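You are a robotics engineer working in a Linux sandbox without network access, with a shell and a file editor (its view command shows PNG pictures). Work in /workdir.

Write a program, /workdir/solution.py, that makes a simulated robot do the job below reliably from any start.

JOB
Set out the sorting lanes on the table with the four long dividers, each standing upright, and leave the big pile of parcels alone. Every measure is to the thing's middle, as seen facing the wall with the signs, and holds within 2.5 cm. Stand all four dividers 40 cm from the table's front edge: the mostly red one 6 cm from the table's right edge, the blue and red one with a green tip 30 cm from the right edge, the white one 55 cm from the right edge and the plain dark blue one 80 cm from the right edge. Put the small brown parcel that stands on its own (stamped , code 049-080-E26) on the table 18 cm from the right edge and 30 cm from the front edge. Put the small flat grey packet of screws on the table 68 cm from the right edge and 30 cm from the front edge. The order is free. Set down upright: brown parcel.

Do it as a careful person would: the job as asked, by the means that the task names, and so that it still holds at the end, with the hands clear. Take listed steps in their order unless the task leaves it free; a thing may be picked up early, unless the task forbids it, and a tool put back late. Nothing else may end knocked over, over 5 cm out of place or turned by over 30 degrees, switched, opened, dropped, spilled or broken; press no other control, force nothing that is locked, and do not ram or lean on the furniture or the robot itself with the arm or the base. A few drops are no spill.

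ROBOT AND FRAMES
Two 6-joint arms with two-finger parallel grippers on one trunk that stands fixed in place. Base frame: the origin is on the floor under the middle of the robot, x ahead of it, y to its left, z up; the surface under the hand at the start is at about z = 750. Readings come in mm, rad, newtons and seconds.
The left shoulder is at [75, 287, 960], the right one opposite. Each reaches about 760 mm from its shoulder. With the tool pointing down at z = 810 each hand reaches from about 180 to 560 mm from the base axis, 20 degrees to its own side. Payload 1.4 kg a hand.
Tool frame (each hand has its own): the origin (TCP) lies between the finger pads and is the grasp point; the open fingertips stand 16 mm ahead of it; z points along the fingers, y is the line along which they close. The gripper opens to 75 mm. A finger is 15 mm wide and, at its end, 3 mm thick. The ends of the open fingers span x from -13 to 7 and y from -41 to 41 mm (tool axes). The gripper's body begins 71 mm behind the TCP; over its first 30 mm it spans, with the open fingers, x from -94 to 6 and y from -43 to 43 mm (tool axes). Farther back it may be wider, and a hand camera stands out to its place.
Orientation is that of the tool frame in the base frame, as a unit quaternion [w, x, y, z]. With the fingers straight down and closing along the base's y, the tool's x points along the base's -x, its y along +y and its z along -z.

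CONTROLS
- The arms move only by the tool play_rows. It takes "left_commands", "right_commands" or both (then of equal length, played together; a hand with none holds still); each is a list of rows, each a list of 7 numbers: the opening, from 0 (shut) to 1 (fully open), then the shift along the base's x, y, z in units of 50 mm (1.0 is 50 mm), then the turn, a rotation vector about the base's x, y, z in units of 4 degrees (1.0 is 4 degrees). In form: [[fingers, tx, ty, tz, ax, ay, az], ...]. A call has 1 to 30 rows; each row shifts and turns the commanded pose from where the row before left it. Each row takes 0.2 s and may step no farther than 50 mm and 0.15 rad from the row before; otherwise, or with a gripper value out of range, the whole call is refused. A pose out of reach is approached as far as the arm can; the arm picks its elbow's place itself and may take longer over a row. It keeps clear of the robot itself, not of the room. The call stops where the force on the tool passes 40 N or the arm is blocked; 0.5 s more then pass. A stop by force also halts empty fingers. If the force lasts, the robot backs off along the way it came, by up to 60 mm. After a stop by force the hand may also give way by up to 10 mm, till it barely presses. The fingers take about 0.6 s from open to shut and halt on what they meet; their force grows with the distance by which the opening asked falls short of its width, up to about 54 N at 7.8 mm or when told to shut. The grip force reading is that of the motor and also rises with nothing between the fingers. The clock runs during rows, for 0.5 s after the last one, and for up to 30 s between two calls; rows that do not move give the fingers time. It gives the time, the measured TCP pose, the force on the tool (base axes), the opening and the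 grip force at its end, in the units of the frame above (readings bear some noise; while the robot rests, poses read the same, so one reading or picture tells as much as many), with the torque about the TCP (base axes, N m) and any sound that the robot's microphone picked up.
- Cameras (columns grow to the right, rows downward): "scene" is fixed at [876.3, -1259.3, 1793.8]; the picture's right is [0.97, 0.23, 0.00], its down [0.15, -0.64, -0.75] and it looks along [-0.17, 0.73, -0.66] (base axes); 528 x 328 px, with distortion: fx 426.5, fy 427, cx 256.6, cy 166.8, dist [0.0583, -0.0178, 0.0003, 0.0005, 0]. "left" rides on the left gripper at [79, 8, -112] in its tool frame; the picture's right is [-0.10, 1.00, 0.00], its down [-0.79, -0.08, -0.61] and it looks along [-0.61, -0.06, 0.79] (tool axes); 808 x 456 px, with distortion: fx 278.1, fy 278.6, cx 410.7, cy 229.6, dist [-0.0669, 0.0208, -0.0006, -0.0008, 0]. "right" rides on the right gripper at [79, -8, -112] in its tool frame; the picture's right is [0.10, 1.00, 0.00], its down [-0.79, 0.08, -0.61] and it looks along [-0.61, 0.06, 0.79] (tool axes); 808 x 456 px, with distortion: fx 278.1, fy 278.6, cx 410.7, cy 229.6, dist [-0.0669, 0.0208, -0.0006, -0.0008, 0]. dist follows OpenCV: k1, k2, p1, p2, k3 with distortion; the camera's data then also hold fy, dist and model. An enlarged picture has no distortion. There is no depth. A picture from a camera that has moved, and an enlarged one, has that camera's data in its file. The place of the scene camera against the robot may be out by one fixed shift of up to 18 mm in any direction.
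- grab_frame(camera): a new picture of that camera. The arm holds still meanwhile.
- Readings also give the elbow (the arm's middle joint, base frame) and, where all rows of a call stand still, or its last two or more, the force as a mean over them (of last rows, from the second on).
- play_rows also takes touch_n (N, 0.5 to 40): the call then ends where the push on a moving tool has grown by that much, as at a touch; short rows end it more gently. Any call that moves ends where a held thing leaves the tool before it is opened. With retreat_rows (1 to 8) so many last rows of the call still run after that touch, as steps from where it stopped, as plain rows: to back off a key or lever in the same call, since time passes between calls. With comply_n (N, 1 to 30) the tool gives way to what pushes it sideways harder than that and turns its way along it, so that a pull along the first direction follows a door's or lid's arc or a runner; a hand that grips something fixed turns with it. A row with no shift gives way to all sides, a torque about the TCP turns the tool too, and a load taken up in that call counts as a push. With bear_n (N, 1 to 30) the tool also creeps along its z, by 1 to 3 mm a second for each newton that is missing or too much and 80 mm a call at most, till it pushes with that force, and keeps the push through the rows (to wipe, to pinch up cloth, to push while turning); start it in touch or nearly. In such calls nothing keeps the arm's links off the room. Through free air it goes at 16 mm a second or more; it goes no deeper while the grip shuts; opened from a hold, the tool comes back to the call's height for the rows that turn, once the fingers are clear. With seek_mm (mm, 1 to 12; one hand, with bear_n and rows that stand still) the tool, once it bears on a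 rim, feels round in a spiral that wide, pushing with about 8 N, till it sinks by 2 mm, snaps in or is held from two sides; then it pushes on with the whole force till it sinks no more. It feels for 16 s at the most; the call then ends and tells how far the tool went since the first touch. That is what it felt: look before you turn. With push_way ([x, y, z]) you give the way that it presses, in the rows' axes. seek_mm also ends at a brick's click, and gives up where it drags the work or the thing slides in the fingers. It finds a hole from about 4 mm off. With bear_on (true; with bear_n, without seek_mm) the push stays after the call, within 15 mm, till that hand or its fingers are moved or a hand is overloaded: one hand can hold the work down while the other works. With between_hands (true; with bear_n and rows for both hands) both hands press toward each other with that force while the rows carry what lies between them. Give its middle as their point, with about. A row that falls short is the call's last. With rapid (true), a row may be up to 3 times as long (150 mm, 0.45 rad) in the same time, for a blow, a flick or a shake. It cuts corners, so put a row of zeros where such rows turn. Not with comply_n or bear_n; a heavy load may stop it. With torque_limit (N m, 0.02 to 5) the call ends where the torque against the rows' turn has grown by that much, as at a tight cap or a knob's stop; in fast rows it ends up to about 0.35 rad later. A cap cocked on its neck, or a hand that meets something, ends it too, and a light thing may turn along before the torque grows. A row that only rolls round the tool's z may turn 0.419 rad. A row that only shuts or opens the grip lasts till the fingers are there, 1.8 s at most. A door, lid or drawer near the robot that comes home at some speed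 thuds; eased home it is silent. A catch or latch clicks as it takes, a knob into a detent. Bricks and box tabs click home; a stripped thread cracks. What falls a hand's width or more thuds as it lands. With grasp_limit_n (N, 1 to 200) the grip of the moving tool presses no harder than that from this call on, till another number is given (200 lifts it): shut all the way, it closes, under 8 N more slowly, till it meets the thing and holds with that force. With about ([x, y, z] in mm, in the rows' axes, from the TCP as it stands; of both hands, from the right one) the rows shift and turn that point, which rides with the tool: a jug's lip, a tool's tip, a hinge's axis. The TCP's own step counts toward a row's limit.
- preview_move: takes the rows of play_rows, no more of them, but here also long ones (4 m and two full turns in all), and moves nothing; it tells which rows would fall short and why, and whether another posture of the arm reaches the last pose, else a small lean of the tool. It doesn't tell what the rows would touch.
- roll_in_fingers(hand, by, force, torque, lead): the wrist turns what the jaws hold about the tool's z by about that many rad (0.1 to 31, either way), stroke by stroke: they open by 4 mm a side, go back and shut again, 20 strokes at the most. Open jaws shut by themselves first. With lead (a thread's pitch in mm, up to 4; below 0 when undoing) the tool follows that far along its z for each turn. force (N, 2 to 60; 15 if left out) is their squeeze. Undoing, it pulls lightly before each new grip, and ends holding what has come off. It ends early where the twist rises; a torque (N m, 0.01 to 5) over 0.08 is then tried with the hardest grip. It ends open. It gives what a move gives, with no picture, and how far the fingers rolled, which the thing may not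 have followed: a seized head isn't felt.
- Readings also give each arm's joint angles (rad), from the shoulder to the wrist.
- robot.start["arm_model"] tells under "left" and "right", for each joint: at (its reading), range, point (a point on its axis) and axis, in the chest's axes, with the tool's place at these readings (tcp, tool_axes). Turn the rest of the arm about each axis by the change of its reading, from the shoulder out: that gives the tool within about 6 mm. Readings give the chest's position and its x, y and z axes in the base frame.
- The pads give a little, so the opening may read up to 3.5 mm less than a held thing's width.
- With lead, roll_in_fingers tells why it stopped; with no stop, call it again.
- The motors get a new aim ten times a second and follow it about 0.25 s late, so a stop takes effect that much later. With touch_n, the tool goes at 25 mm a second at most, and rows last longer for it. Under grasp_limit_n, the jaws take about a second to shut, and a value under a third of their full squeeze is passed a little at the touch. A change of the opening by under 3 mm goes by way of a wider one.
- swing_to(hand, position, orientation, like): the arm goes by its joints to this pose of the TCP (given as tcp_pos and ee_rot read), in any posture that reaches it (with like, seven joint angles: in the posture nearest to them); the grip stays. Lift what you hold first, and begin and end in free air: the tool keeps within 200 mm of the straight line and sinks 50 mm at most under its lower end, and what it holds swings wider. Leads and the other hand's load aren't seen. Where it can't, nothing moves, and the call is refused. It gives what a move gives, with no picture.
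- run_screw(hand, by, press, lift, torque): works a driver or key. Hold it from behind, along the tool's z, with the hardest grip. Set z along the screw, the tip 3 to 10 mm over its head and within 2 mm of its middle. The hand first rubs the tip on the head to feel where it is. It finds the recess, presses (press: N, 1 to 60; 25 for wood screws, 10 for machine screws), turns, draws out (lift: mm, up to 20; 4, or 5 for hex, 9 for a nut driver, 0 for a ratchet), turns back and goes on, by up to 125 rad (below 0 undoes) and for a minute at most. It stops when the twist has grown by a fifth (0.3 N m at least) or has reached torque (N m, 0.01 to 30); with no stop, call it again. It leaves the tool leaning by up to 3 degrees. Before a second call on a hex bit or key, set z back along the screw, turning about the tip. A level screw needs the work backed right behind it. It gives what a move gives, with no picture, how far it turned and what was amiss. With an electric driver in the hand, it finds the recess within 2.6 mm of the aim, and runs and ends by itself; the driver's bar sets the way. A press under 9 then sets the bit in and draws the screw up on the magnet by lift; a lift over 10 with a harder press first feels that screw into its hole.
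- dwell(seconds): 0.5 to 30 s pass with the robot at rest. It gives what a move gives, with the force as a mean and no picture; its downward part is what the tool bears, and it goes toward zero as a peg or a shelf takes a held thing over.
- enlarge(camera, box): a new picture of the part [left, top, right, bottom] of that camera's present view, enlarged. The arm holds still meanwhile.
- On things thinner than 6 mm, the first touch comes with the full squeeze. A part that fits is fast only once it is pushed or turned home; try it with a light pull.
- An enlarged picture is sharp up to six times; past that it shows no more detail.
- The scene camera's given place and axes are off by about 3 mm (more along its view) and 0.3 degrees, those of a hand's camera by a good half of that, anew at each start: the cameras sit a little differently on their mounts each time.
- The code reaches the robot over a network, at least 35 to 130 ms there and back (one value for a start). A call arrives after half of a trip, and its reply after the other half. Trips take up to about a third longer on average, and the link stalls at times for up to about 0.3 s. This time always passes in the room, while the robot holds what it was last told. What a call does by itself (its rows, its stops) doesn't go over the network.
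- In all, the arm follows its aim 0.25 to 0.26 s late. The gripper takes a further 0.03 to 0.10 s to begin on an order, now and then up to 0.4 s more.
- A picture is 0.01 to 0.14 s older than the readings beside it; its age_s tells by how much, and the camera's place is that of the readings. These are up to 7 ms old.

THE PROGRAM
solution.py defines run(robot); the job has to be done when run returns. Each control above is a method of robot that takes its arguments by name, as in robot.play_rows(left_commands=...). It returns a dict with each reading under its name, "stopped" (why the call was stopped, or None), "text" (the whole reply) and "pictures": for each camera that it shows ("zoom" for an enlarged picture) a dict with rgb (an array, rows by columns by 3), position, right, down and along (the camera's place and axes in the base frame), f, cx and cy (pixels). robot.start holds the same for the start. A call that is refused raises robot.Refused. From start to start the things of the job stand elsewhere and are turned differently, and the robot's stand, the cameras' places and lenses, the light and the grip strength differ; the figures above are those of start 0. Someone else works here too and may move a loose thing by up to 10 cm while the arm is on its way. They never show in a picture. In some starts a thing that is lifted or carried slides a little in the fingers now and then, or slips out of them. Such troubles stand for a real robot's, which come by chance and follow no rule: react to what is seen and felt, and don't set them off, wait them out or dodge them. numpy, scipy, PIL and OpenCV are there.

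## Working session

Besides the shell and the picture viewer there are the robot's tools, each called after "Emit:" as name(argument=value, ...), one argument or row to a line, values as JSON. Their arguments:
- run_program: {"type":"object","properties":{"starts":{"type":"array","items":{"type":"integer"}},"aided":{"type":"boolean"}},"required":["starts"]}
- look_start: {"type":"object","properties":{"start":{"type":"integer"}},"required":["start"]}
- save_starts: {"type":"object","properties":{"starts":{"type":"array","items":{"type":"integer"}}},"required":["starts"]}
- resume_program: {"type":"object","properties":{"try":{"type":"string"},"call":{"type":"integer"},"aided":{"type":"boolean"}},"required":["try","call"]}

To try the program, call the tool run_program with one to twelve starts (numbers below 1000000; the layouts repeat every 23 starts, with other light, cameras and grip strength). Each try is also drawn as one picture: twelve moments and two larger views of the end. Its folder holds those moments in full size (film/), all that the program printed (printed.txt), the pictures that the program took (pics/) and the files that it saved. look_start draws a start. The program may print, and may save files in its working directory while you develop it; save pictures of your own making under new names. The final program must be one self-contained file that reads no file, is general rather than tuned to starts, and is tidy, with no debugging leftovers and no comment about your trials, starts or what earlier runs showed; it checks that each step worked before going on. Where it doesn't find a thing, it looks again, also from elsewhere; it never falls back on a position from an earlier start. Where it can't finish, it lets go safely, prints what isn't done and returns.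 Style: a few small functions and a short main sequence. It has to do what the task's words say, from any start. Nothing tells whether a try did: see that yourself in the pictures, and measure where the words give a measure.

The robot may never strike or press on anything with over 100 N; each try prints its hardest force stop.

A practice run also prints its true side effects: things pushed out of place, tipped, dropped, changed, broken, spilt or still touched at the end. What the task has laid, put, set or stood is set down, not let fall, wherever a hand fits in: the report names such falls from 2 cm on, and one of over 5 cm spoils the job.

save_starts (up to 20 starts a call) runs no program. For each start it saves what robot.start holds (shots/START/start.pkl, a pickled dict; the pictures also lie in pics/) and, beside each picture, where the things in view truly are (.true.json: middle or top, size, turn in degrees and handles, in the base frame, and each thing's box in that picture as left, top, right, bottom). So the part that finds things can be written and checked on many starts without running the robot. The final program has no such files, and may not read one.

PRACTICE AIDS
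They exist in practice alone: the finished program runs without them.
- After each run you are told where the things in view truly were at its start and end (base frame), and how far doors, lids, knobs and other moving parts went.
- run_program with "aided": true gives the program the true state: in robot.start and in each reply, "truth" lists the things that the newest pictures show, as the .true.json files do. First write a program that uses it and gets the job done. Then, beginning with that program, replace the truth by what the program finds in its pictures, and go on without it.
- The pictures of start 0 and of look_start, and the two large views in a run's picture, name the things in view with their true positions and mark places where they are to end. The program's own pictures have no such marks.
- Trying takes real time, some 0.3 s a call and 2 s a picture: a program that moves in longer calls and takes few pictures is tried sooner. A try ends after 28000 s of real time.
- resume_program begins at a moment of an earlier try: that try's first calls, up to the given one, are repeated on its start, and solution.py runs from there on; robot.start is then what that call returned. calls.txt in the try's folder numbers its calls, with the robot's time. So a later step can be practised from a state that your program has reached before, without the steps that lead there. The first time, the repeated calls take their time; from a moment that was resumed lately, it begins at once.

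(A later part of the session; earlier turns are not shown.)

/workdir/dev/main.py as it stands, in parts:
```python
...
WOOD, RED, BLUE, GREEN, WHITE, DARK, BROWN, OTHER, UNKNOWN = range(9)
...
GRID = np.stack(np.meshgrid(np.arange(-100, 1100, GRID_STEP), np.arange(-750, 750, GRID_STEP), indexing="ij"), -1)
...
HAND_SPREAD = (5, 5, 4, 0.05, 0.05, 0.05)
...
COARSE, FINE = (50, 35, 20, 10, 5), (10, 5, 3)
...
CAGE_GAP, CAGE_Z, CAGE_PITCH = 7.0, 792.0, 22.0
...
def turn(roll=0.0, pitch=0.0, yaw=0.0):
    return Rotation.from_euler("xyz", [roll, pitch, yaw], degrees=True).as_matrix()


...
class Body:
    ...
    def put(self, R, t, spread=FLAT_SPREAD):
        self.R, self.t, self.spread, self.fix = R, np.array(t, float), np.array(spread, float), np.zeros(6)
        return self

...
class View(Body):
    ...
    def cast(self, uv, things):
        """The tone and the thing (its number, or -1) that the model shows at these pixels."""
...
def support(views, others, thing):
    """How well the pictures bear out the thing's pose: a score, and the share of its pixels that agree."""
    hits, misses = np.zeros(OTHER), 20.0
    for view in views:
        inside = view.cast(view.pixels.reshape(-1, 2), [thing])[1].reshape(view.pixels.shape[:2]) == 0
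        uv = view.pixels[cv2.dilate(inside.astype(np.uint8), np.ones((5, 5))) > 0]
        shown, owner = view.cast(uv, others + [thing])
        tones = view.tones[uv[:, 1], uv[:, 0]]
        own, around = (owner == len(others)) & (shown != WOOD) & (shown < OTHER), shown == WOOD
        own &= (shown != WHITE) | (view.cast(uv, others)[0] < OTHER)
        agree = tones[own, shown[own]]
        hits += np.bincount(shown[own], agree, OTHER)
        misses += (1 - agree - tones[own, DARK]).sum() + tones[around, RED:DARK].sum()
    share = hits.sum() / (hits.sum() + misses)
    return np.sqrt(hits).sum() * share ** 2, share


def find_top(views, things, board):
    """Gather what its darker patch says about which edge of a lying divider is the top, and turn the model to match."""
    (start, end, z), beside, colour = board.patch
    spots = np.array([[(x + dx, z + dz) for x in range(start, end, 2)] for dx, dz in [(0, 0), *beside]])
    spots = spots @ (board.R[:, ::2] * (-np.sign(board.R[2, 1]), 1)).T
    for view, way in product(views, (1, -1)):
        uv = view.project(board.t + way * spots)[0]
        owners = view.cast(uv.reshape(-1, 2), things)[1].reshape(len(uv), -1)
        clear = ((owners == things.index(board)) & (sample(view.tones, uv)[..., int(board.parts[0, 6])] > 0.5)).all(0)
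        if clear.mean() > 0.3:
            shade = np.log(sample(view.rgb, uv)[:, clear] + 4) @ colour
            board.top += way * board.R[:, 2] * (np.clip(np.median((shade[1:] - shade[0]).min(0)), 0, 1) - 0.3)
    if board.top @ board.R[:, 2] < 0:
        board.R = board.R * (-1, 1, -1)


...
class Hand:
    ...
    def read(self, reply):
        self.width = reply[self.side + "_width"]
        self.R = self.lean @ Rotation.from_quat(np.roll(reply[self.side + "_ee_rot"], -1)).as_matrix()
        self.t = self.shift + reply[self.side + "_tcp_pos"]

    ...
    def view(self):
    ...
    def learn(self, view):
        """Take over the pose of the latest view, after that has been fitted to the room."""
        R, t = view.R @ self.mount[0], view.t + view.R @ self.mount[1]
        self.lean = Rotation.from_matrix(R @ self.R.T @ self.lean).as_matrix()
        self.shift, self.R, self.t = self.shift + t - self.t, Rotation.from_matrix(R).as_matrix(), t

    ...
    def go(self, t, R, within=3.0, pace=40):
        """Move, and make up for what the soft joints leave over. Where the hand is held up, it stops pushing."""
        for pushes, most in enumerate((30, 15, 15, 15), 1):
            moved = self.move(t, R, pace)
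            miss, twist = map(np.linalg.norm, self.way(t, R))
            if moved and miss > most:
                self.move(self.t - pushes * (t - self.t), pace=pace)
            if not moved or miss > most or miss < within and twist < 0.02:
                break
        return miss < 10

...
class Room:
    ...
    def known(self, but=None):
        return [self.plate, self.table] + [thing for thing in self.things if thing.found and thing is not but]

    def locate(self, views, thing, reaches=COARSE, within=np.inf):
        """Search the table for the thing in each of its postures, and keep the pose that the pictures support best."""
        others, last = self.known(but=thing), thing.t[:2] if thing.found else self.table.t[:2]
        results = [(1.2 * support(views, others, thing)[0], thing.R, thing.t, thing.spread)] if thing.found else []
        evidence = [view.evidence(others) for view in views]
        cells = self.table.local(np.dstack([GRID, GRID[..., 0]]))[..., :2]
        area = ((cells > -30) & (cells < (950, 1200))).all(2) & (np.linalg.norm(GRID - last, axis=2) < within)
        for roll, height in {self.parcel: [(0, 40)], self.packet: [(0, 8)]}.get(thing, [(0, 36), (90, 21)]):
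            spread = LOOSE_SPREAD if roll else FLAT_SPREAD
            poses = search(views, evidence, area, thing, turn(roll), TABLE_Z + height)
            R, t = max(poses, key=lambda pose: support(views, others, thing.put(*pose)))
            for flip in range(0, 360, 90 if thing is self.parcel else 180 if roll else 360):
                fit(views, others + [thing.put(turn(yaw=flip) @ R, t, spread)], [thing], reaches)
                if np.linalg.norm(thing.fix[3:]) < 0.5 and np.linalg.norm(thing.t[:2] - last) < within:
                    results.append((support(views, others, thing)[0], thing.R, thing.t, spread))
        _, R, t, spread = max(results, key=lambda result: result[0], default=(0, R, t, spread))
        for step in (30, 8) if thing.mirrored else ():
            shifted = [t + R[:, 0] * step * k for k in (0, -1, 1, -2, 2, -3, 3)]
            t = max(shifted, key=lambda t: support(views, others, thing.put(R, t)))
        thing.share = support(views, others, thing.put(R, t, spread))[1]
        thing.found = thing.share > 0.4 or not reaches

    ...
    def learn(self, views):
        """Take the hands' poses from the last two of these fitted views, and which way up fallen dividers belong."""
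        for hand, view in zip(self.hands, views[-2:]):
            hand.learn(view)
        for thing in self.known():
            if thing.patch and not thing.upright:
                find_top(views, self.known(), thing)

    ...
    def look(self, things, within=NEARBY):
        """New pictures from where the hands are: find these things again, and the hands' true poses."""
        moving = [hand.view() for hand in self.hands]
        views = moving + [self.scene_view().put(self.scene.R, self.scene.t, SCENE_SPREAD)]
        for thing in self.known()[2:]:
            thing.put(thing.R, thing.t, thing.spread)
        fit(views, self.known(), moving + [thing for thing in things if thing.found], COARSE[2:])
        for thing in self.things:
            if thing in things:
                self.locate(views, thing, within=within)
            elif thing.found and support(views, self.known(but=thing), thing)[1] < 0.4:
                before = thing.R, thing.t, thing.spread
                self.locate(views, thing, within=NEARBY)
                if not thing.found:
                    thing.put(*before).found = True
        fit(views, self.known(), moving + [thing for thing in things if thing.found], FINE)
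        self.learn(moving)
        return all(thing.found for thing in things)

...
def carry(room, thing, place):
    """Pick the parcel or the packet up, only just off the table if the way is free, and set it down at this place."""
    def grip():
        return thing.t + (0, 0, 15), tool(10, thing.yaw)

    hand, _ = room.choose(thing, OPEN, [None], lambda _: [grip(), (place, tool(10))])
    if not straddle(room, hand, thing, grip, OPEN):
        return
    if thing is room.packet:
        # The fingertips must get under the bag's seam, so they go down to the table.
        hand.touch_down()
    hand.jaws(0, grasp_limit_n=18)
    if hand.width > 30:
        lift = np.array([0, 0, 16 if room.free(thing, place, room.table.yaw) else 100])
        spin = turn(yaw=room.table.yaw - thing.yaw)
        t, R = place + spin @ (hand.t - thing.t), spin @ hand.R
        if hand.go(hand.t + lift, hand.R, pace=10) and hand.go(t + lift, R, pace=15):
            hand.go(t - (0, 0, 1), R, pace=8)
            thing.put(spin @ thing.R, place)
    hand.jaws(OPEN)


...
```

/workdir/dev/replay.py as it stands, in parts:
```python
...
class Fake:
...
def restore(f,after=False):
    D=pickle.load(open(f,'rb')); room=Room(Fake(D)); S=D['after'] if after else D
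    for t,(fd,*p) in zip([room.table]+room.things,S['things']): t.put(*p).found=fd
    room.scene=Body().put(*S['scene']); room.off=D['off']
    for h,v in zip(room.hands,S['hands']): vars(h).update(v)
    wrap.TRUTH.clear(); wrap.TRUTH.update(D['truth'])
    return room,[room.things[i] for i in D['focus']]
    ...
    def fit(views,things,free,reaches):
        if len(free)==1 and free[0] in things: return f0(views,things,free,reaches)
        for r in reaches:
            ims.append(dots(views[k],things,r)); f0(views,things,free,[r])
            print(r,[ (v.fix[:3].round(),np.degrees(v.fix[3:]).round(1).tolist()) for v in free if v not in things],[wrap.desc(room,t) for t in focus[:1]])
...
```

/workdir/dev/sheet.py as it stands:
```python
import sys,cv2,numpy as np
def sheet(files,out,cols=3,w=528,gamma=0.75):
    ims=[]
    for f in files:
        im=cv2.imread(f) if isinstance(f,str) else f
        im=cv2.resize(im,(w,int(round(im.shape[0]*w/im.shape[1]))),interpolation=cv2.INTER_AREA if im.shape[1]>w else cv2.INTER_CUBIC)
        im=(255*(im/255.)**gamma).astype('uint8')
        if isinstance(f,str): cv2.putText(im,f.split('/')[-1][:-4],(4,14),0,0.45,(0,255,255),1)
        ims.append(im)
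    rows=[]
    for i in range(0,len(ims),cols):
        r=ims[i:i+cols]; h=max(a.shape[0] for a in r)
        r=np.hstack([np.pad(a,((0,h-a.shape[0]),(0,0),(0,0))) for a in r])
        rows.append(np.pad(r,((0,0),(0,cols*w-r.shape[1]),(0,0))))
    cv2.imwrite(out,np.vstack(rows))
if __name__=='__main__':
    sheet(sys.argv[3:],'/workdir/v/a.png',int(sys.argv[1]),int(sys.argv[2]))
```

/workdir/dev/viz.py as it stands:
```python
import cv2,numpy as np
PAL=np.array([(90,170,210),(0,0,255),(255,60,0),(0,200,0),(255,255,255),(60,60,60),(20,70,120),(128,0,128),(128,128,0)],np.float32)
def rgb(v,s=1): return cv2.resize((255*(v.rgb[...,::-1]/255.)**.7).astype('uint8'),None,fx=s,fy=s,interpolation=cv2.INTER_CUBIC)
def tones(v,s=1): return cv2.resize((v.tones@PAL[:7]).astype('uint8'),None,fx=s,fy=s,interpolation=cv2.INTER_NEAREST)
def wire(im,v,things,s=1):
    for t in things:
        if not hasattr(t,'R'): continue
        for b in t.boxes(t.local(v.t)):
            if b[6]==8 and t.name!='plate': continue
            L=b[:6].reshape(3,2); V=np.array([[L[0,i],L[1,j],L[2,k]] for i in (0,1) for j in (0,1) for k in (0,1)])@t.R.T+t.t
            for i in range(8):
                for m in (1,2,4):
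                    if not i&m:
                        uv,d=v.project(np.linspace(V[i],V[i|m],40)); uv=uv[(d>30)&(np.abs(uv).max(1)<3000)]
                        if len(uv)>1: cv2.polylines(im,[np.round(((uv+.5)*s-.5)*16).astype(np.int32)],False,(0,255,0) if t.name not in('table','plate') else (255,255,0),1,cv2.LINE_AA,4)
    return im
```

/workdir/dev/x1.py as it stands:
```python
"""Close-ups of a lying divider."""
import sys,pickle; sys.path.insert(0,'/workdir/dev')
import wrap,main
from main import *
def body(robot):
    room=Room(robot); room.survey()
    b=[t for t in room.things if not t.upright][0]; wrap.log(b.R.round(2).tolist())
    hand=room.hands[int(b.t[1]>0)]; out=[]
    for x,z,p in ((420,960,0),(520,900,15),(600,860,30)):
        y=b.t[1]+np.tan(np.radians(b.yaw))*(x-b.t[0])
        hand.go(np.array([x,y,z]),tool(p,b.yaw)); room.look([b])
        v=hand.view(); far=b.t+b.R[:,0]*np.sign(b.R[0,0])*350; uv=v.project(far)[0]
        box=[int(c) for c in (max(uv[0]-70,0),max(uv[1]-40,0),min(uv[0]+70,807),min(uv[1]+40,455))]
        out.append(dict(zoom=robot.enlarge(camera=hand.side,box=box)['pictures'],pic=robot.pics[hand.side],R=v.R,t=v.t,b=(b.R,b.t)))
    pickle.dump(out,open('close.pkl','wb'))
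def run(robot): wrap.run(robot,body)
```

View /workdir/v/a.png

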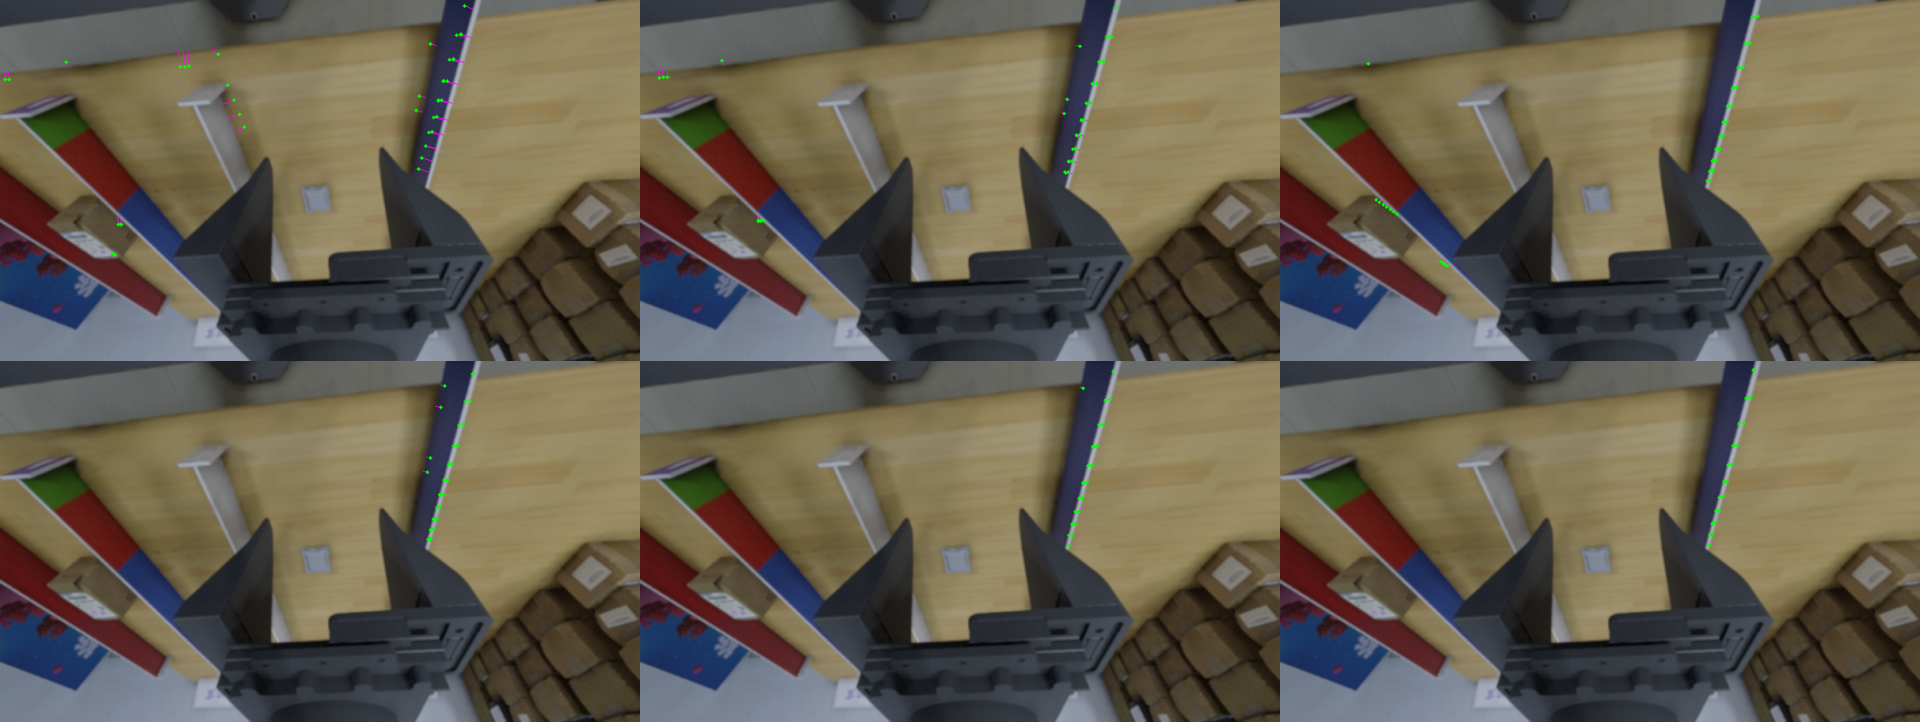

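```bash
cd /workdir && cat > dev/t26.py <<'EOF'
import sys,pickle,glob; sys.path.insert(0,'/workdir/dev')
from replay import *
np.set_printoptions(precision=1,suppress=True,linewidth=200)
for n in (188,205,222,227,234,238,245,260,269,297,302):
    room,focus=restore(f'runs/035_start15/looks/{n}.pkl'); h=room.hands[1]; v=h.view(); pic=room.robot.D['pics']['left']
    raw=np.array([pic["right"], pic["down"], pic["along"]]).T
    fit([v],room.known(),[v],(80,50,35,20,10,5,3)); h.learn(v)
    print(n,'fix',v.fix[:3],np.degrees(v.fix[3:]),'lean',Rotation.from_matrix(h.lean).as_rotvec(degrees=True),'shift',h.shift,[round(support([v],room.known(but=t),t)[1],2) for t in room.things],pic.get('age_s'))
EOF
python3 dev/t26.py | sed 's/np.float64//g'; sed -n 206,222p runs/035_start15/calls.txt | tr '\n' ';'
```

```text
188 fix [ 3.4  1.3 -6.6] [ 1.9 -0.5 -0.2] lean [ 0.5 -6.8  0.8] shift [ 1.5 -3.4 -0.7] [(0.9), (0.86), (0.83), (0.83), (0.53), (0.75)] 0.046
205 fix [0.7 1.5 2. ] [-0.3  0.3  0.2] lean [ 1.2 -6.1  0.8] shift [2.7 4.  3.6] [(0.82), (0.0), (0.0), (0.92), (0.0), (0.92)] 0.036
222 fix [-11.    4.5 -15.9] [ 0.8  5.  -0.4] lean [ 2.  -0.9  0.5] shift [-16.9   5.1 -20.4] [(0.91), (0.87), (0.46), (0.81), (0.48), (0.58)] 0.035
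227 fix [-0.3  6.5  1.8] [-3.5 -1.6  1.9] lean [-3.9 -6.1  1.2] shift [ 3.  -2.4  6.3] [(0.55), (0.56), (0.9), (0.7), (0.42), (0.56)] 0.034
234 fix [0.8 6.2 3.9] [4.9 0.5 0.3] lean [ 2.7 -5.8  1.1] shift [0.5 4.  1.9] [(0.87), (0.81), (0.47), (0.91), (0.0), (0.67)] 0.033
238 fix [2.1 6.2 5.1] [ 4.7 -0.8  1.1] lean [ 2.8 -6.   1. ] shift [1.4 4.  2.9] [(0.88), (0.75), (0.49), (0.91), (0.0), (0.65)] 0.048
245 fix [ 6.2 -1.7 10.2] [ 2.7  1.2 -0.1] lean [ 2.6 -6.   1.3] shift [0.6 5.9 0.9] [(0.89), (0.83), (0.59), (0.9), (0.0), (0.66)] 0.052
260 fix [ 2.4 -5.6  8.7] [ 3.3  0.8 -0.3] lean [ 2.8 -6.7  1.2] shift [-4.1  5.5 -0.8] [(0.88), (0.65), (0.78), (0.88), (0.0), (0.41)] 0.055
269 fix [-0.2  4.3  0.1] [ 2.2  1.8 -0. ] lean [ 0.7 -5.8  1.4] shift [ -7.3  10.3 -11.8] [(0.86), (0.0), (0.73), (0.79), (0.0), (0.27)] 0.047
297 fix [-1.1  0.9  1.1] [-4.7  2.4  5.3] lean [-10.1  -6.2   6.6] shift [-8.5 -1.  -7.1] [(0.04), (0.23), (0.06), (0.03), (0.12), (0.11)] 0.033
302 fix [ 3.9 -1.1  1.4] [-1.8  1.   1.6] lean [-3.7 -7.2  1.4] shift [-2.   3.9 -6. ] [(0.56), (0.47), (0.62), (0.78), (0.38), (0.53)] 0.035
206 227.8 s play_rows;207 229.4 s play_rows;208 231.5 s play_rows;209 232.4 s play_rows;210 233.2 s play_rows;211 239.7 s play_rows;212 240.9 s play_rows;213 242.1 s play_rows;214 242.8 s play_rows;215 243.6 s play_rows;216 244.7 s play_rows;217 245.5 s play_rows;218 247.2 s play_rows;219 249.2 s play_rows;220 249.2 s grab_frame;221 249.4 s grab_frame;222 249.6 s grab_frame;
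```

```bash
cd /workdir && grep -A18 -m1 "SLIDE red" runs/035_start17/log.txt | tail -15 | cut -c1-140; grep -A24 -m1 "SLIDE white" runs/035_start17/log.txt | tail -20 | cut -c1-140; sed -n 41,56p runs/035_start17/calls.txt | tr '\n' ';'
```

```text
  look#34 red d [ 563. -353.  786.] -0.2 sh0.74 e[-1. -0.  0.] ey-0.2 tilt0 | r [ 441.4 -354.3  792. ] y-0.3 w30.5
    jaws 7.0 -> r [ 441.7 -354.2  792.1] y-0.3 w7.0
    jaws 7.0 -> r [ 441.8 -354.3  792.2] y-0.3 w7.8
    jaws 7.0 -> r [ 441.9 -354.3  792.3] y-0.3 w7.6
  look#45 red d [ 561. -408.  786.] -4.4 sh0.81 e[-2.  1.  0.] ey-0.4 tilt0 | r [ 440.6 -398.5  795.3] y-5.1 w7.3
  look#50 red d [ 562. -395.  786.] 4.0 sh0.78 e[-1.  0.  0.] ey0.0 tilt0 | r [ 441.4 -403.4  792.6] y3.5 w7.8
  look#55 red d [ 562. -399.  786.] 4.5 sh0.80 e[-2.  1.  0.] ey-0.5 tilt0 | r [ 441.5 -406.5  791.5] y-2.5 w7.8
  look#60 red d [ 563. -416.  786.] -5.4 sh0.81 e[-1.  1.  0.] ey-0.4 tilt0 | r [ 440.3 -403.6  790.9] y-5.2 w7.3
  look#65 red d [ 563. -396.  786.] 3.2 sh0.75 e[-1.  1.  0.] ey0.2 tilt0 | r [ 439.7 -401.2  790.4] y3.1 w7.3
  look#70 red d [ 563. -399.  786.] 3.6 sh0.84 e[-1.  0.  0.] ey-0.4 tilt0 | r [ 439.1 -405.3  789.6] y-2.3 w7.3
  look#75 red d [ 563. -415.  786.] -4.7 sh0.79 e[-2.  0.  0.] ey0.3 tilt0 | r [ 438.  -404.1  789.7] y-4.2 w7.0
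  look#80 red d [ 564. -411.  786.] -4.7 sh0.68 e[-1.  1.  0.] ey0.3 tilt0 | r [ 438.5 -400.7  788.9] y2.6 w7.3
  look#85 red d [ 564. -407.  786.] -2.0 sh0.61 e[-1.  1.  0.] ey0.0 tilt0 | r [ 437.4 -402.4  789.1] y4.9 w7.3
look#93 gre[ -98. -155.] red[-1.  4.] blu[  29. -115.] whi[-16. -75.] par[ 122. -120.] pac[123. -97.]
CARRY parcel goal [ 462. -284.  790.] [ 462. -284.  790.]
    jaws 7.0 -> l [457.7 160.6 791.7] y-0.6 w7.8
    jaws 7.0 -> l [457.7 160.8 791.6] y-0.6 w7.8
    jaws 7.0 -> l [457.6 160.8 791.3] y-0.6 w7.3
  look#208 white [565.  83. 786.] -5.8 sh0.90 e[ 1. -0.  0.] ey0.2 tilt0 | l [441.5  96.4 790. ] y-5.4 w7.0
  look#213 white [563.  78. 786.] -4.2 sh0.89 e[0. 0. 0.] ey-0.2 tilt0 | l [440.   86.8 789.9] y3.0 w7.3
  look#218 white [563.  93. 786.] 4.8 sh0.90 e[-1.  0.  0.] ey-0.2 tilt0 | l [438.5  85.4 789.1] y4.7 w7.3
  look#223 white [565.  77. 786.] -4.3 sh0.90 e[ 1. -0.  0.] ey-0.3 tilt0 | l [436.2  88.1 783.7] y-3.7 w7.0
  look#228 white [565.  79. 786.] -4.4 sh0.87 e[1. 0. 0.] ey-0.4 tilt1 | l [435.4  89.5 784.6] y2.2 w7.3
  look#233 white [564.  95. 786.] 4.4 sh0.91 e[-0.  0.  0.] ey-0.6 tilt0 | l [434.   86.4 785.2] y3.9 w6.8
  look#238 white [564.  93. 786.] 4.6 sh0.91 e[0. 0. 0.] ey-0.4 tilt1 | l [432.3  84.9 784.3] y-3.1 w7.3
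      STOP 239 stopped in row 2 (left hand): the held thing left the tool; the commanded pose is now the measured one
  look#243 white [564.  91. 786.] 3.7 sh0.91 e[ 0. -0.  0.] ey-0.3 tilt0 | l [432.   85.1 783.9] y-4.6 w7.6
      STOP 244 stopped in row 1 (left hand): the held thing left the tool; the commanded pose is now the measured one
  look#248 white [563.  87. 786.] 0.9 sh0.92 e[0. 1. 0.] ey-0.1 tilt0 | l [431.2  87.  783.7] y-7.1 w7.6
      STOP 249 stopped in row 4 (left hand): the held thing left the tool; the commanded pose is now the measured one
look#256 gre[2. 2.] red[-0.  4.] blu[  29. -115.] whi[-0. -3.] par[  2. -11.] pac[123. -97.]
CARRY packet goal [463. 216. 758.] [463. 216. 758.]
  look#263 packe [341. 313. 758.] -32.5 sh0.85 e[ 2.  1. -0.] ey-0.5 tilt0 | l [340.4 312.4 892.5] y-32.7 w75.1
  look#268 packe [341. 313. 758.] -32.7 sh0.86 e[ 2.  1. -0.] ey-0.7 tilt0 | l [341.2 312.3 833.5] y-32.6 w75.1
    move#272 [341. 313. 773.] err [4. 0. 6.] T F [-1. -1.  2.] w75.1
41 55.2 s play_rows;42 57.3 s play_rows;43 57.4 s grab_frame;44 57.5 s grab_frame;45 57.7 s grab_frame;46 60.1 s play_rows;47 61.7 s play_rows;48 61.8 s grab_frame;49 62.0 s grab_frame;50 62.1 s grab_frame;51 64.6 s play_rows;52 65.8 s play_rows;53 65.8 s grab_frame;54 66.0 s grab_frame;55 66.2 s grab_frame;56 68.5 s play_rows;
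```

```bash
cd /workdir && for d in runs/028_* runs/034_* runs/035_*; do echo -n "${d#runs/}: "; grep -E "jaws 7|^SLIDE" $d/log.txt | sed -E 's/^SLIDE.*/|/; s/.*-> (.).* w/\1/' | tr '\n' ' '; echo; done | sed 's/_start/ /'; grep -l -i "broke" runs/*/printed.txt 2>/dev/null | head -3; grep -n "6\.[0-9]" dev/x1.py dev/mot.py 2>/dev/null | head
```

```text
028 1: | r5.9 | r5.9 | r5.9 | l5.9 | l5.9 
028 10: | r5.9 | r5.9 | l5.9 | l5.9 
028 11: | r6.0 | r6.0 | l6.0 | l6.0 | l6.0 | l6.0 | l6.0 
028 2: | r6.0 | r6.0 | l6.0 | l6.0 
028 3: | r5.9 | r5.9 | l5.9 | l5.9 
028 5: | r6.0 | r6.0 | l6.0 | l6.0 
028 6: | r5.9 | r5.9 | l5.9 | l5.9 | l5.9 
028 7: | r5.9 | r5.9 | l5.9 | l5.9 
028 8: | r5.9 | r5.9 | l5.9 | l5.9 
028 9: | r5.9 | r7.7 r7.3 r7.0 | l5.9 | l5.9 | l5.9 | l5.9 | l5.9 
034 0: | r6.6 | r6.6 | l6.2 | l7.0 l7.8 l7.8 
034 10: | r6.7 | r6.3 | l5.9 | l6.3 
034 11: | r6.9 | r6.6 | l6.6 | l6.6 
034 12: | r6.4 | r7.6 r7.2 r6.4 | l6.8 | l6.4 
034 19: | r7.3 r6.3 | r7.7 r7.3 r6.3 | l7.3 l6.6 | l6.6 
034 21: | r7.0 r6.1 | r6.2 | l6.6 | l6.9 
034 4: | r8.0 r7.8 r7.6 | r6.8 | r8.0 r7.8 r7.6 | l7.2 l6.7 | l6.5 
034 9: | r6.6 | r6.6 | l6.6 | l6.3 
035 13: | r7.4 r6.7 | r8.0 r7.8 r7.8 | l6.1 | l6.1 
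035 14: | r6.5 | r7.8 r7.4 r6.5 | l7.4 l6.5 | l6.5 
035 15: | r7.0 r7.8 r7.5 | r6.5 | l7.0 l7.8 l7.5 | l7.3 l6.5 | l6.0 
035 16: | r7.6 r7.2 r6.4 | r7.8 r7.6 r7.3 | l6.9 
035 17: | r7.0 r7.8 r7.6 | r7.3 r6.5 | l7.8 l7.8 l7.3 | l7.3 l6.5 
035 18: | r6.4 | r6.7 | l6.9 | l7.1 l6.4 
035 20: | r7.2 r6.1 | r6.1 | l7.6 l7.2 l6.5 | l6.5 
035 22: | r6.3 | r6.6 | l8.1 l7.8 l7.8 | l6.3 
035 27: | r6.4 | r6.7 | l7.6 l6.9 | l7.6 l6.9 
035 42: | r5.9 | r6.2 | l6.8 | l6.8 
035 44: | r7.5 r6.6 | r7.5 r6.6 | l6.2 | l7.5 l6.6 
035 58: | r6.5 | r6.8 | l7.0 l6.0 | l6.5 
```

```bash
cd /workdir && sed -n '/^def drag/,/^def [a-z_]*(room/p;/^def slide/,/^def run/p' dev/main_028.py | head -70; grep -n -A4 "def jaws" dev/main_028.py; cat dev/x1.py | head -40
```

```text
def slide(room, hand, board):
    """Slide a standing divider between nearly shut fingers, which hold it upright without squeezing the thin board."""
    def grip():
        reach = [105 + np.sqrt(max(495 ** 2 - (t[1] - 300 * hand.sign) ** 2, 0)) - t[0] for t in (board.t, room.goal(board))]
        along = np.clip(min(reach), -240, -120)
        return board.t + turn(yaw=board.yaw) @ (along, 0, CAGE_Z - board.t[2]), tool(CAGE_PITCH, board.yaw)

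    if not straddle(room, hand, board, grip, 36):
        return
    for _ in range(3):
        hand.jaws(14)
        hand.jaws(CAGE_GAP)
        if hand.width < CAGE_GAP:
            break
    play = 3.5
    for _ in range(12):
        held = (hand.t - board.t) @ turn(yaw=board.yaw)
        there = np.abs(room.goal(board) - board.t).max() < 5 and abs(board.yaw - room.table.yaw) < 1
        leg = None if there or abs(held[1]) > 15 else next_leg(room, board)
        if leg is None:
            break
        t, yaw = leg
        # The board only follows lengthwise while its far end drags sideways and so wedges it between the fingers.
        ahead, aside, _ = (t - board.t) @ turn(yaw=board.yaw)
        far = aside + 366 * np.radians(yaw - board.yaw)
        swing = np.copysign(max(abs(far), 0.25 * abs(ahead)), far)
        yaw += np.degrees((swing - far) / 366)
        twist = np.copysign(play, swing) if abs(swing) > 3 else 0
        hand.move(hand.t, tool(CAGE_PITCH, board.yaw + twist))
        hand.move(t + turn(yaw=yaw) @ (held[0], held[1], CAGE_Z - t[2]), tool(CAGE_PITCH, yaw + twist), pace=12)
        board.put(turn(yaw=yaw), t)
        if not (room.look([board]) and board.upright):
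            break
        if abs(swing) > 20:
            play = np.clip(np.sign(swing) * (heading(hand.R[:, 1]) % 180 - 90 - board.yaw), 1.5, 7)
    hand.jaws(36)


def run(robot):
330:    def jaws(self, opening, **options):
331-        self.opening = opening
332-        self.play((0, 0, 0), (0, 0, 0), 2, **options)
333-
334-    def rise(self, z=SAFE_Z):
"""Close-ups of a lying divider."""
import sys,pickle; sys.path.insert(0,'/workdir/dev')
import wrap,main
from main import *
def body(robot):
    room=Room(robot); room.survey()
    b=[t for t in room.things if not t.upright][0]; wrap.log(b.R.round(2).tolist())
    hand=room.hands[int(b.t[1]>0)]; out=[]
    for x,z,p in ((420,960,0),(520,900,15),(600,860,30)):
        y=b.t[1]+np.tan(np.radians(b.yaw))*(x-b.t[0])
        hand.go(np.array([x,y,z]),tool(p,b.yaw)); room.look([b])
        v=hand.view(); far=b.t+b.R[:,0]*np.sign(b.R[0,0])*350; uv=v.project(far)[0]
        box=[int(c) for c in (max(uv[0]-70,0),max(uv[1]-40,0),min(uv[0]+70,807),min(uv[1]+40,455))]
        out.append(dict(zoom=robot.enlarge(camera=hand.side,box=box)['pictures'],pic=robot.pics[hand.side],R=v.R,t=v.t,b=(b.R,b.t)))
    pickle.dump(out,open('close.pkl','wb'))
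def run(robot): wrap.run(robot,body)
```

```bash
cd /workdir && sed -n '/^def straddle/,/^def carry/p' dev/main_028.py | head -24; grep -n "CAGE_GAP, CAGE_Z" dev/main_028.py; for d in runs/02[0-7]_* runs/01[6-9]_*; do [ -f $d/log.txt ] && { echo -n "${d#runs/}: "; grep -E "jaws [5-9]" $d/log.txt | sed -E 's/.*jaws ([0-9.]*) -> (.).* w/\1\2/' | tr '\n' ' '; echo; }; done | sed 's/_start/ /' | awk 'NF>2' | cut -c1-110 | awk 'NR%2==0' | head -24
```

```text
def straddle(room, hand, thing, grip, opening):
    """Bring the open fingers down on both sides of the thing, to the pose that grip() gives as the thing now lies."""
    hand.jaws(opening, grasp_limit_n=200)
    height, hover = SAFE_Z + 20, thing.t[2] + thing.hull[5] + 30
    for _ in range(7):
        t, R = grip()
        hand.go(np.array([*t[:2], height]), R)
        if not room.look([thing]):
            break
        t, R = grip()
        near = np.linalg.norm((t - hand.t)[:2]) < 12
        if near and height == hover and hand.go(np.array([*t[:2], height]), R, 1.0):
            hand.go(t, R, pace=10, touch_n=12)
            if room.look([thing]) and np.abs(grip()[0] - hand.t).max() < 10:
                return True
            near = False
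        height = hover if near else SAFE_Z
        hand.rise(height)
    return False


def carry(room, hand, thing):
23:CAGE_GAP, CAGE_Z, CAGE_PITCH = 7.0, 792.0, 22.0
027 0: 7.0r5.9 7.0r5.9 7.0l5.9 7.0l8.2 
```

```bash
cd /workdir && cat > solution.py <<'EOF'
def run(robot):
    def jaws(side,o,n=2):
        return robot.play_rows(**{side+"_commands":[[o/75,0,0,0,0,0,0]]*n})[side+"_width"]
    out=open("log.txt","w")
    for side in ("right","left"):
        for seq in ((36,14,7),(30,14,7),(14,7),(11,7),(20,7),(30,7),(14,6.5)):
            r=[]
            for k in range(4):
                w=[jaws(side,o) for o in seq]
                r.append(f"{w[-2]:.1f}>{w[-1]:.1f}")
            print(side[0],seq," ".join(r),file=out,flush=True)
EOF
```

```text
(no output)
```

Emit:
run_program(
  starts=[17,4],
  aided=true,
)

```text
start 17: the program ran to its end; ended at 147 s after 128 calls; force stops 0; side effects: none; picture: runs/036_start17/film.png
truly, at the start (base frame, mm): divider middle [570.0, -348.0, 786.0], turned -90.0 degrees; sorting table top [795.0, 50.0, 750.0], turned -90.0 degrees; parcel middle [350.0, -160.0, 790.0], turned 0.0 degrees; green-tipped divider middle [668.0, -4.0, 786.0], turned -90.0 degrees; divider middle [585.0, 165.0, 786.0], turned -90.0 degrees; screw packet middle [345.0, 317.0, 758.0], turned -32.0 degrees; divider middle [540.0, 455.0, 786.0], turned -90.0 degrees
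truly, at the end (base frame, mm): divider middle [570.0, -348.0, 786.0], turned -90.0 degrees; sorting table top [795.0, 50.0, 750.0], turned -90.0 degrees; parcel middle [350.0, -160.0, 790.0], turned 0.0 degrees; green-tipped divider middle [668.0, -4.0, 786.0], turned -90.0 degrees; divider middle [585.0, 165.0, 786.0], turned -90.0 degrees; screw packet middle [345.0, 317.0, 758.0], turned -32.0 degrees; divider middle [540.0, 455.0, 786.0], turned -90.0 degrees

start 4: the program ran to its end; ended at 155 s after 128 calls; force stops 0; side effects: none; picture: runs/036_start4/film.png
truly, at the start (base frame, mm): divider middle [686.0, -418.0, 786.0], turned -90.0 degrees; sorting table top [795.0, -50.0, 750.0], turned -90.0 degrees; parcel middle [350.0, -260.0, 790.0], turned 0.0 degrees; green-tipped divider middle [628.0, -70.0, 786.0], turned -90.0 degrees; divider middle [652.0, 84.0, 786.0], turned -90.0 degrees; screw packet middle [432.0, 194.0, 758.0], turned 75.0 degrees; divider middle [291.0, 164.0, 801.0], turned -90.0 degrees
truly, at the end (base frame, mm): divider middle [686.0, -418.0, 786.0], turned -90.0 degrees; sorting table top [795.0, -50.0, 750.0], turned -90.0 degrees; parcel middle [350.0, -260.0, 790.0], turned 0.0 degrees; green-tipped divider middle [628.0, -70.0, 786.0], turned -90.0 degrees; divider middle [652.0, 84.0, 786.0], turned -90.0 degrees; screw packet middle [432.0, 194.0, 758.0], turned 75.0 degrees; divider middle [291.0, 164.0, 801.0], turned -90.0 degrees
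```

```bash
cd /workdir && cat runs/036_*/log.txt
```

```text
r (36, 14, 7) 14.0>5.9 14.0>5.9 14.0>5.9 14.0>5.9
r (30, 14, 7) 14.0>5.9 14.0>5.9 14.0>5.9 14.0>5.9
r (14, 7) 14.0>5.9 14.0>5.9 14.0>5.9 14.0>5.9
r (11, 7) 11.1>5.9 11.1>8.1 11.1>7.3 11.1>6.5
r (20, 7) 20.5>6.8 19.7>7.6 19.4>7.0 20.0>6.2
r (30, 7) 30.2>6.5 30.5>6.8 29.7>7.6 29.4>7.0
r (14, 6.5) 14.0>6.2 14.3>6.2 14.3>6.5 13.5>7.3
l (36, 14, 7) 14.0>5.9 14.0>5.9 14.0>5.9 14.0>5.9
l (30, 14, 7) 14.0>5.9 14.0>5.9 14.0>5.9 14.0>5.9
l (14, 7) 14.0>5.9 14.0>5.9 14.0>5.9 14.0>5.9
l (11, 7) 11.1>5.9 11.1>7.3 11.1>6.5 11.6>7.0
l (20, 7) 20.0>5.9 20.0>8.1 20.0>7.8 20.0>7.8
l (30, 7) 29.7>7.6 29.7>7.3 30.2>6.5 30.5>7.0
l (14, 6.5) 14.0>5.9 13.8>5.9 13.8>5.7 13.8>7.3
r (36, 14, 7) 14.1>6.1 14.1>6.1 14.1>6.1 14.1>6.1
r (30, 14, 7) 14.1>6.1 14.1>6.1 14.1>6.1 14.1>6.1
r (14, 7) 14.1>6.1 14.1>6.1 14.1>6.1 14.1>6.1
r (11, 7) 11.0>6.1 11.0>6.1 11.0>7.6 10.6>7.2
r (20, 7) 20.1>6.5 20.3>6.7 19.8>7.4 20.5>7.0
r (30, 7) 30.0>8.0 29.8>7.8 29.8>7.6 29.6>7.2
r (14, 6.5) 14.2>6.7 13.7>7.2 14.2>6.3 14.2>6.7
l (36, 14, 7) 14.1>6.1 14.1>6.1 14.1>6.1 14.1>6.1
l (30, 14, 7) 14.1>6.1 14.1>6.1 14.1>6.1 14.1>6.1
l (14, 7) 14.1>6.1 14.1>6.1 14.1>6.1 14.1>6.1
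l (11, 7) 11.0>6.1 11.0>7.6 10.6>7.2 11.2>6.5
l (20, 7) 20.3>6.8 19.8>7.8 19.8>7.4 20.3>6.7
l (30, 7) 29.6>7.4 30.4>6.8 29.8>7.8 29.8>7.4
l (14, 6.5) 14.4>7.0 14.1>6.1 14.1>6.1 14.1>6.3
```

```bash
cd /workdir && cp dev/main.py dev/main_035.py && printf 'import sys; sys.path.insert(0,"/workdir/dev")\nfrom wrap import run\n' > solution.py && python3 - <<'EOF'
s=open('dev/main.py').read()
def rep(a,b):
    global s
    assert s.count(a)==1,(s.count(a),a)
    s=s.replace(a,b)
rep('''    for _ in range(3):
        hand.jaws(14)
        hand.jaws(CAGE_GAP)
        if hand.width < CAGE_GAP:
            break
''','''    for wider in range(14, 22):
        # The jaws stop within a millimetre of their order; the board needs the narrow end of that.
        hand.jaws(wider)
        hand.jaws(CAGE_GAP)
        if hand.width < CAGE_GAP - 0.2:
            break
''')
rep("enumerate((30, 15, 15, 15), 1)","enumerate((30, 20, 15, 15), 1)")
rep('''        t, R = place + spin @ (hand.t - thing.t), spin @ hand.R
        if hand.go(hand.t + lift, hand.R, pace=10) and hand.go(t + lift, R, pace=15):
            hand.go(t - (0, 0, 1), R, pace=8)
            thing.put(spin @ thing.R, place)
''','''        origin, (t, R) = (hand.t, hand.R), (place + spin @ (hand.t - thing.t), spin @ hand.R)
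        if hand.go(hand.t + lift, hand.R, pace=10) and hand.go(t + lift, R, pace=15):
            thing.put(spin @ thing.R, place)
        elif hand.width > 30:
            t, R = origin
            hand.go(t + lift, R, pace=15)
        if hand.width > 30:
            hand.go(t - (0, 0, 1), R, pace=8)
''')
rep('''    hits, misses = np.zeros(OTHER), 20.0
''','''    hits, misses = [], 20.0
''')
rep("        hits += np.bincount(shown[own], agree, OTHER)\n","        hits += [*np.bincount(shown[own], agree, OTHER)]\n")
rep("    share = hits.sum() / (hits.sum() + misses)\n","    share = sum(hits) / (sum(hits) + misses)\n")
rep("range(0, 360, 90 if thing is self.parcel else 180 if roll else 360)","range(0, 360, 180 if roll else 360 if thing.mirrored else 90)")
rep('''        area = ((cells > -30) & (cells < (950, 1200))).all(2) & (np.linalg.norm(GRID - last, axis=2) < within)
''','''        area = ((cells > -30) & (cells < (950 if thing.mirrored else 520, 1200))).all(2)
        area &= np.linalg.norm(GRID - last, axis=2) < within
''')
rep('''def find_top(''','''def agreement(view, things):
    """The share of the pixels of the modelled boards and labels that the picture bears out."""
    shown = view.cast(view.pixels.reshape(-1, 2), things)[0]
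    own = np.flatnonzero((shown > WOOD) & (shown < DARK))
    tones = view.tones[::view.stride, ::view.stride].reshape(-1, OTHER)[own]
    return tones[np.arange(len(own)), shown[own]].sum() / (1 + (1 - tones[:, DARK]).sum())


def refit(view, things):
    """Play in the wrist can turn a camera by degrees: if a view fits badly, fit it afresh from poses round about."""
    R, t = view.R, view.t
    results = [(agreement(view, things) + 0.03, R, t)]
    for roll, pitch in ((0, 0), (4, 0), (-4, 0), (0, 5), (0, -5)):
        if max(result[0] for result in results) < 0.8:
            fit([view.put(turn(roll, pitch) @ R, t, HAND_SPREAD)], things, [view], COARSE)
            results.append((agreement(view, things), view.R, view.t))
    if len(results) > 1:
        view.put(*max(results, key=lambda result: result[0])[1:], HAND_SPREAD)


def find_top(''')
rep('''COARSE[2:])
        for thing in self.things:
''','''COARSE[2:])
        for view in moving:
            refit(view, self.known())
        for thing in self.things:
''')
open('dev/main.py','w').write(s)
EOF
cat > dev/t27.py <<'EOF'
"""Agreement of the hand views before and after refit."""
import sys,pickle,glob; sys.path.insert(0,'/workdir/dev')
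from replay import *
fs=sorted(f for p in sys.argv[3:] for f in glob.glob(f'runs/{p}/looks/*.pkl'))[int(sys.argv[1])::int(sys.argv[2])]; A=[]
f0=main.refit
class Done(Exception): pass
def refit(v,things):
    a=agreement(v,things); R,t=v.R,v.t; f0(v,things); b=agreement(v,things); A.append(a); n[0]+=1
    if a<0.66 or b>a+0.02: print(f[5:-4],n[0],f'{a:.2f}>{b:.2f}',(v.t-t).round(),Rotation.from_matrix(v.R@R.T).as_rotvec(degrees=True).round(1).tolist())
    if n[0]==2: raise Done
main.refit=refit
for f in fs:
    room,focus=restore(f); n=[0]
    try: room.look(focus)
    except Done: pass
print(len(A),np.percentile(A,[1,5,10,25,50,90]).round(2).tolist())
EOF
(timeout 570 python3 dev/t27.py 0 2 035_start1[3457] 035_start58 035_start27 > v/e0.txt 2>&1 &  timeout 570 python3 dev/t27.py 1 2 035_start1[3457] 035_start58 035_start27 > v/e1.txt 2>&1; wait); sort v/e0.txt v/e1.txt | cut -c1-130 | head -70
```

```text
035_start14/looks/278 2 0.76>0.83 [-1. -3. -0.] [-0.0, 0.0, 0.2]
035_start15/looks/222 2 0.20>0.87 [ -5.   6. -13.] [2.9, 6.8, 2.1]
035_start15/looks/234 2 0.36>0.93 [2. 7. 5.] [4.5, -0.7, 1.1]
035_start15/looks/238 2 0.65>0.89 [ 3. -4.  8.] [3.3, 0.4, -0.2]
035_start15/looks/245 2 0.74>0.95 [ 6. -4.  9.] [2.2, 1.3, -0.2]
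035_start15/looks/249 2 0.68>0.94 [ 4. -5.  9.] [2.9, 1.3, -0.2]
035_start15/looks/260 2 0.67>0.91 [ 1. -2.  8.] [3.6, 1.4, 0.1]
035_start15/looks/269 2 0.67>0.84 [ 0. -1.  0.] [2.8, 2.0, 0.3]
035_start15/looks/274 2 0.51>0.89 [ 1. -7.  9.] [4.7, 1.9, 0.6]
035_start15/looks/279 2 0.59>0.79 [0. 1. 2.] [-1.0, 5.6, 0.1]
035_start15/looks/284 2 0.60>0.79 [ 4. -6.  2.] [5.6, 1.1, -0.4]
035_start15/looks/289 2 0.62>0.83 [ 4. -6.  7.] [6.8, 1.0, 0.5]
035_start15/looks/297 2 0.10>0.50 [ 2. -2. -2.] [5.0, 2.9, -2.1]
035_start17/looks/085 1 0.64>0.64 [0. 0. 0.] [0.0, 0.0, 0.0]
035_start27/looks/056 1 0.61>0.61 [0. 0. 0.] [0.0, 0.0, 0.0]
035_start58/looks/171 1 0.65>0.65 [0. 0. 0.] [0.0, 0.0, 0.0]
035_start58/looks/176 1 0.64>0.64 [0. 0. 0.] [0.0, 0.0, 0.0]
288 [0.49, 0.83, 0.89, 0.93, 0.95, 0.98]
290 [0.64, 0.83, 0.89, 0.93, 0.95, 0.98]
```

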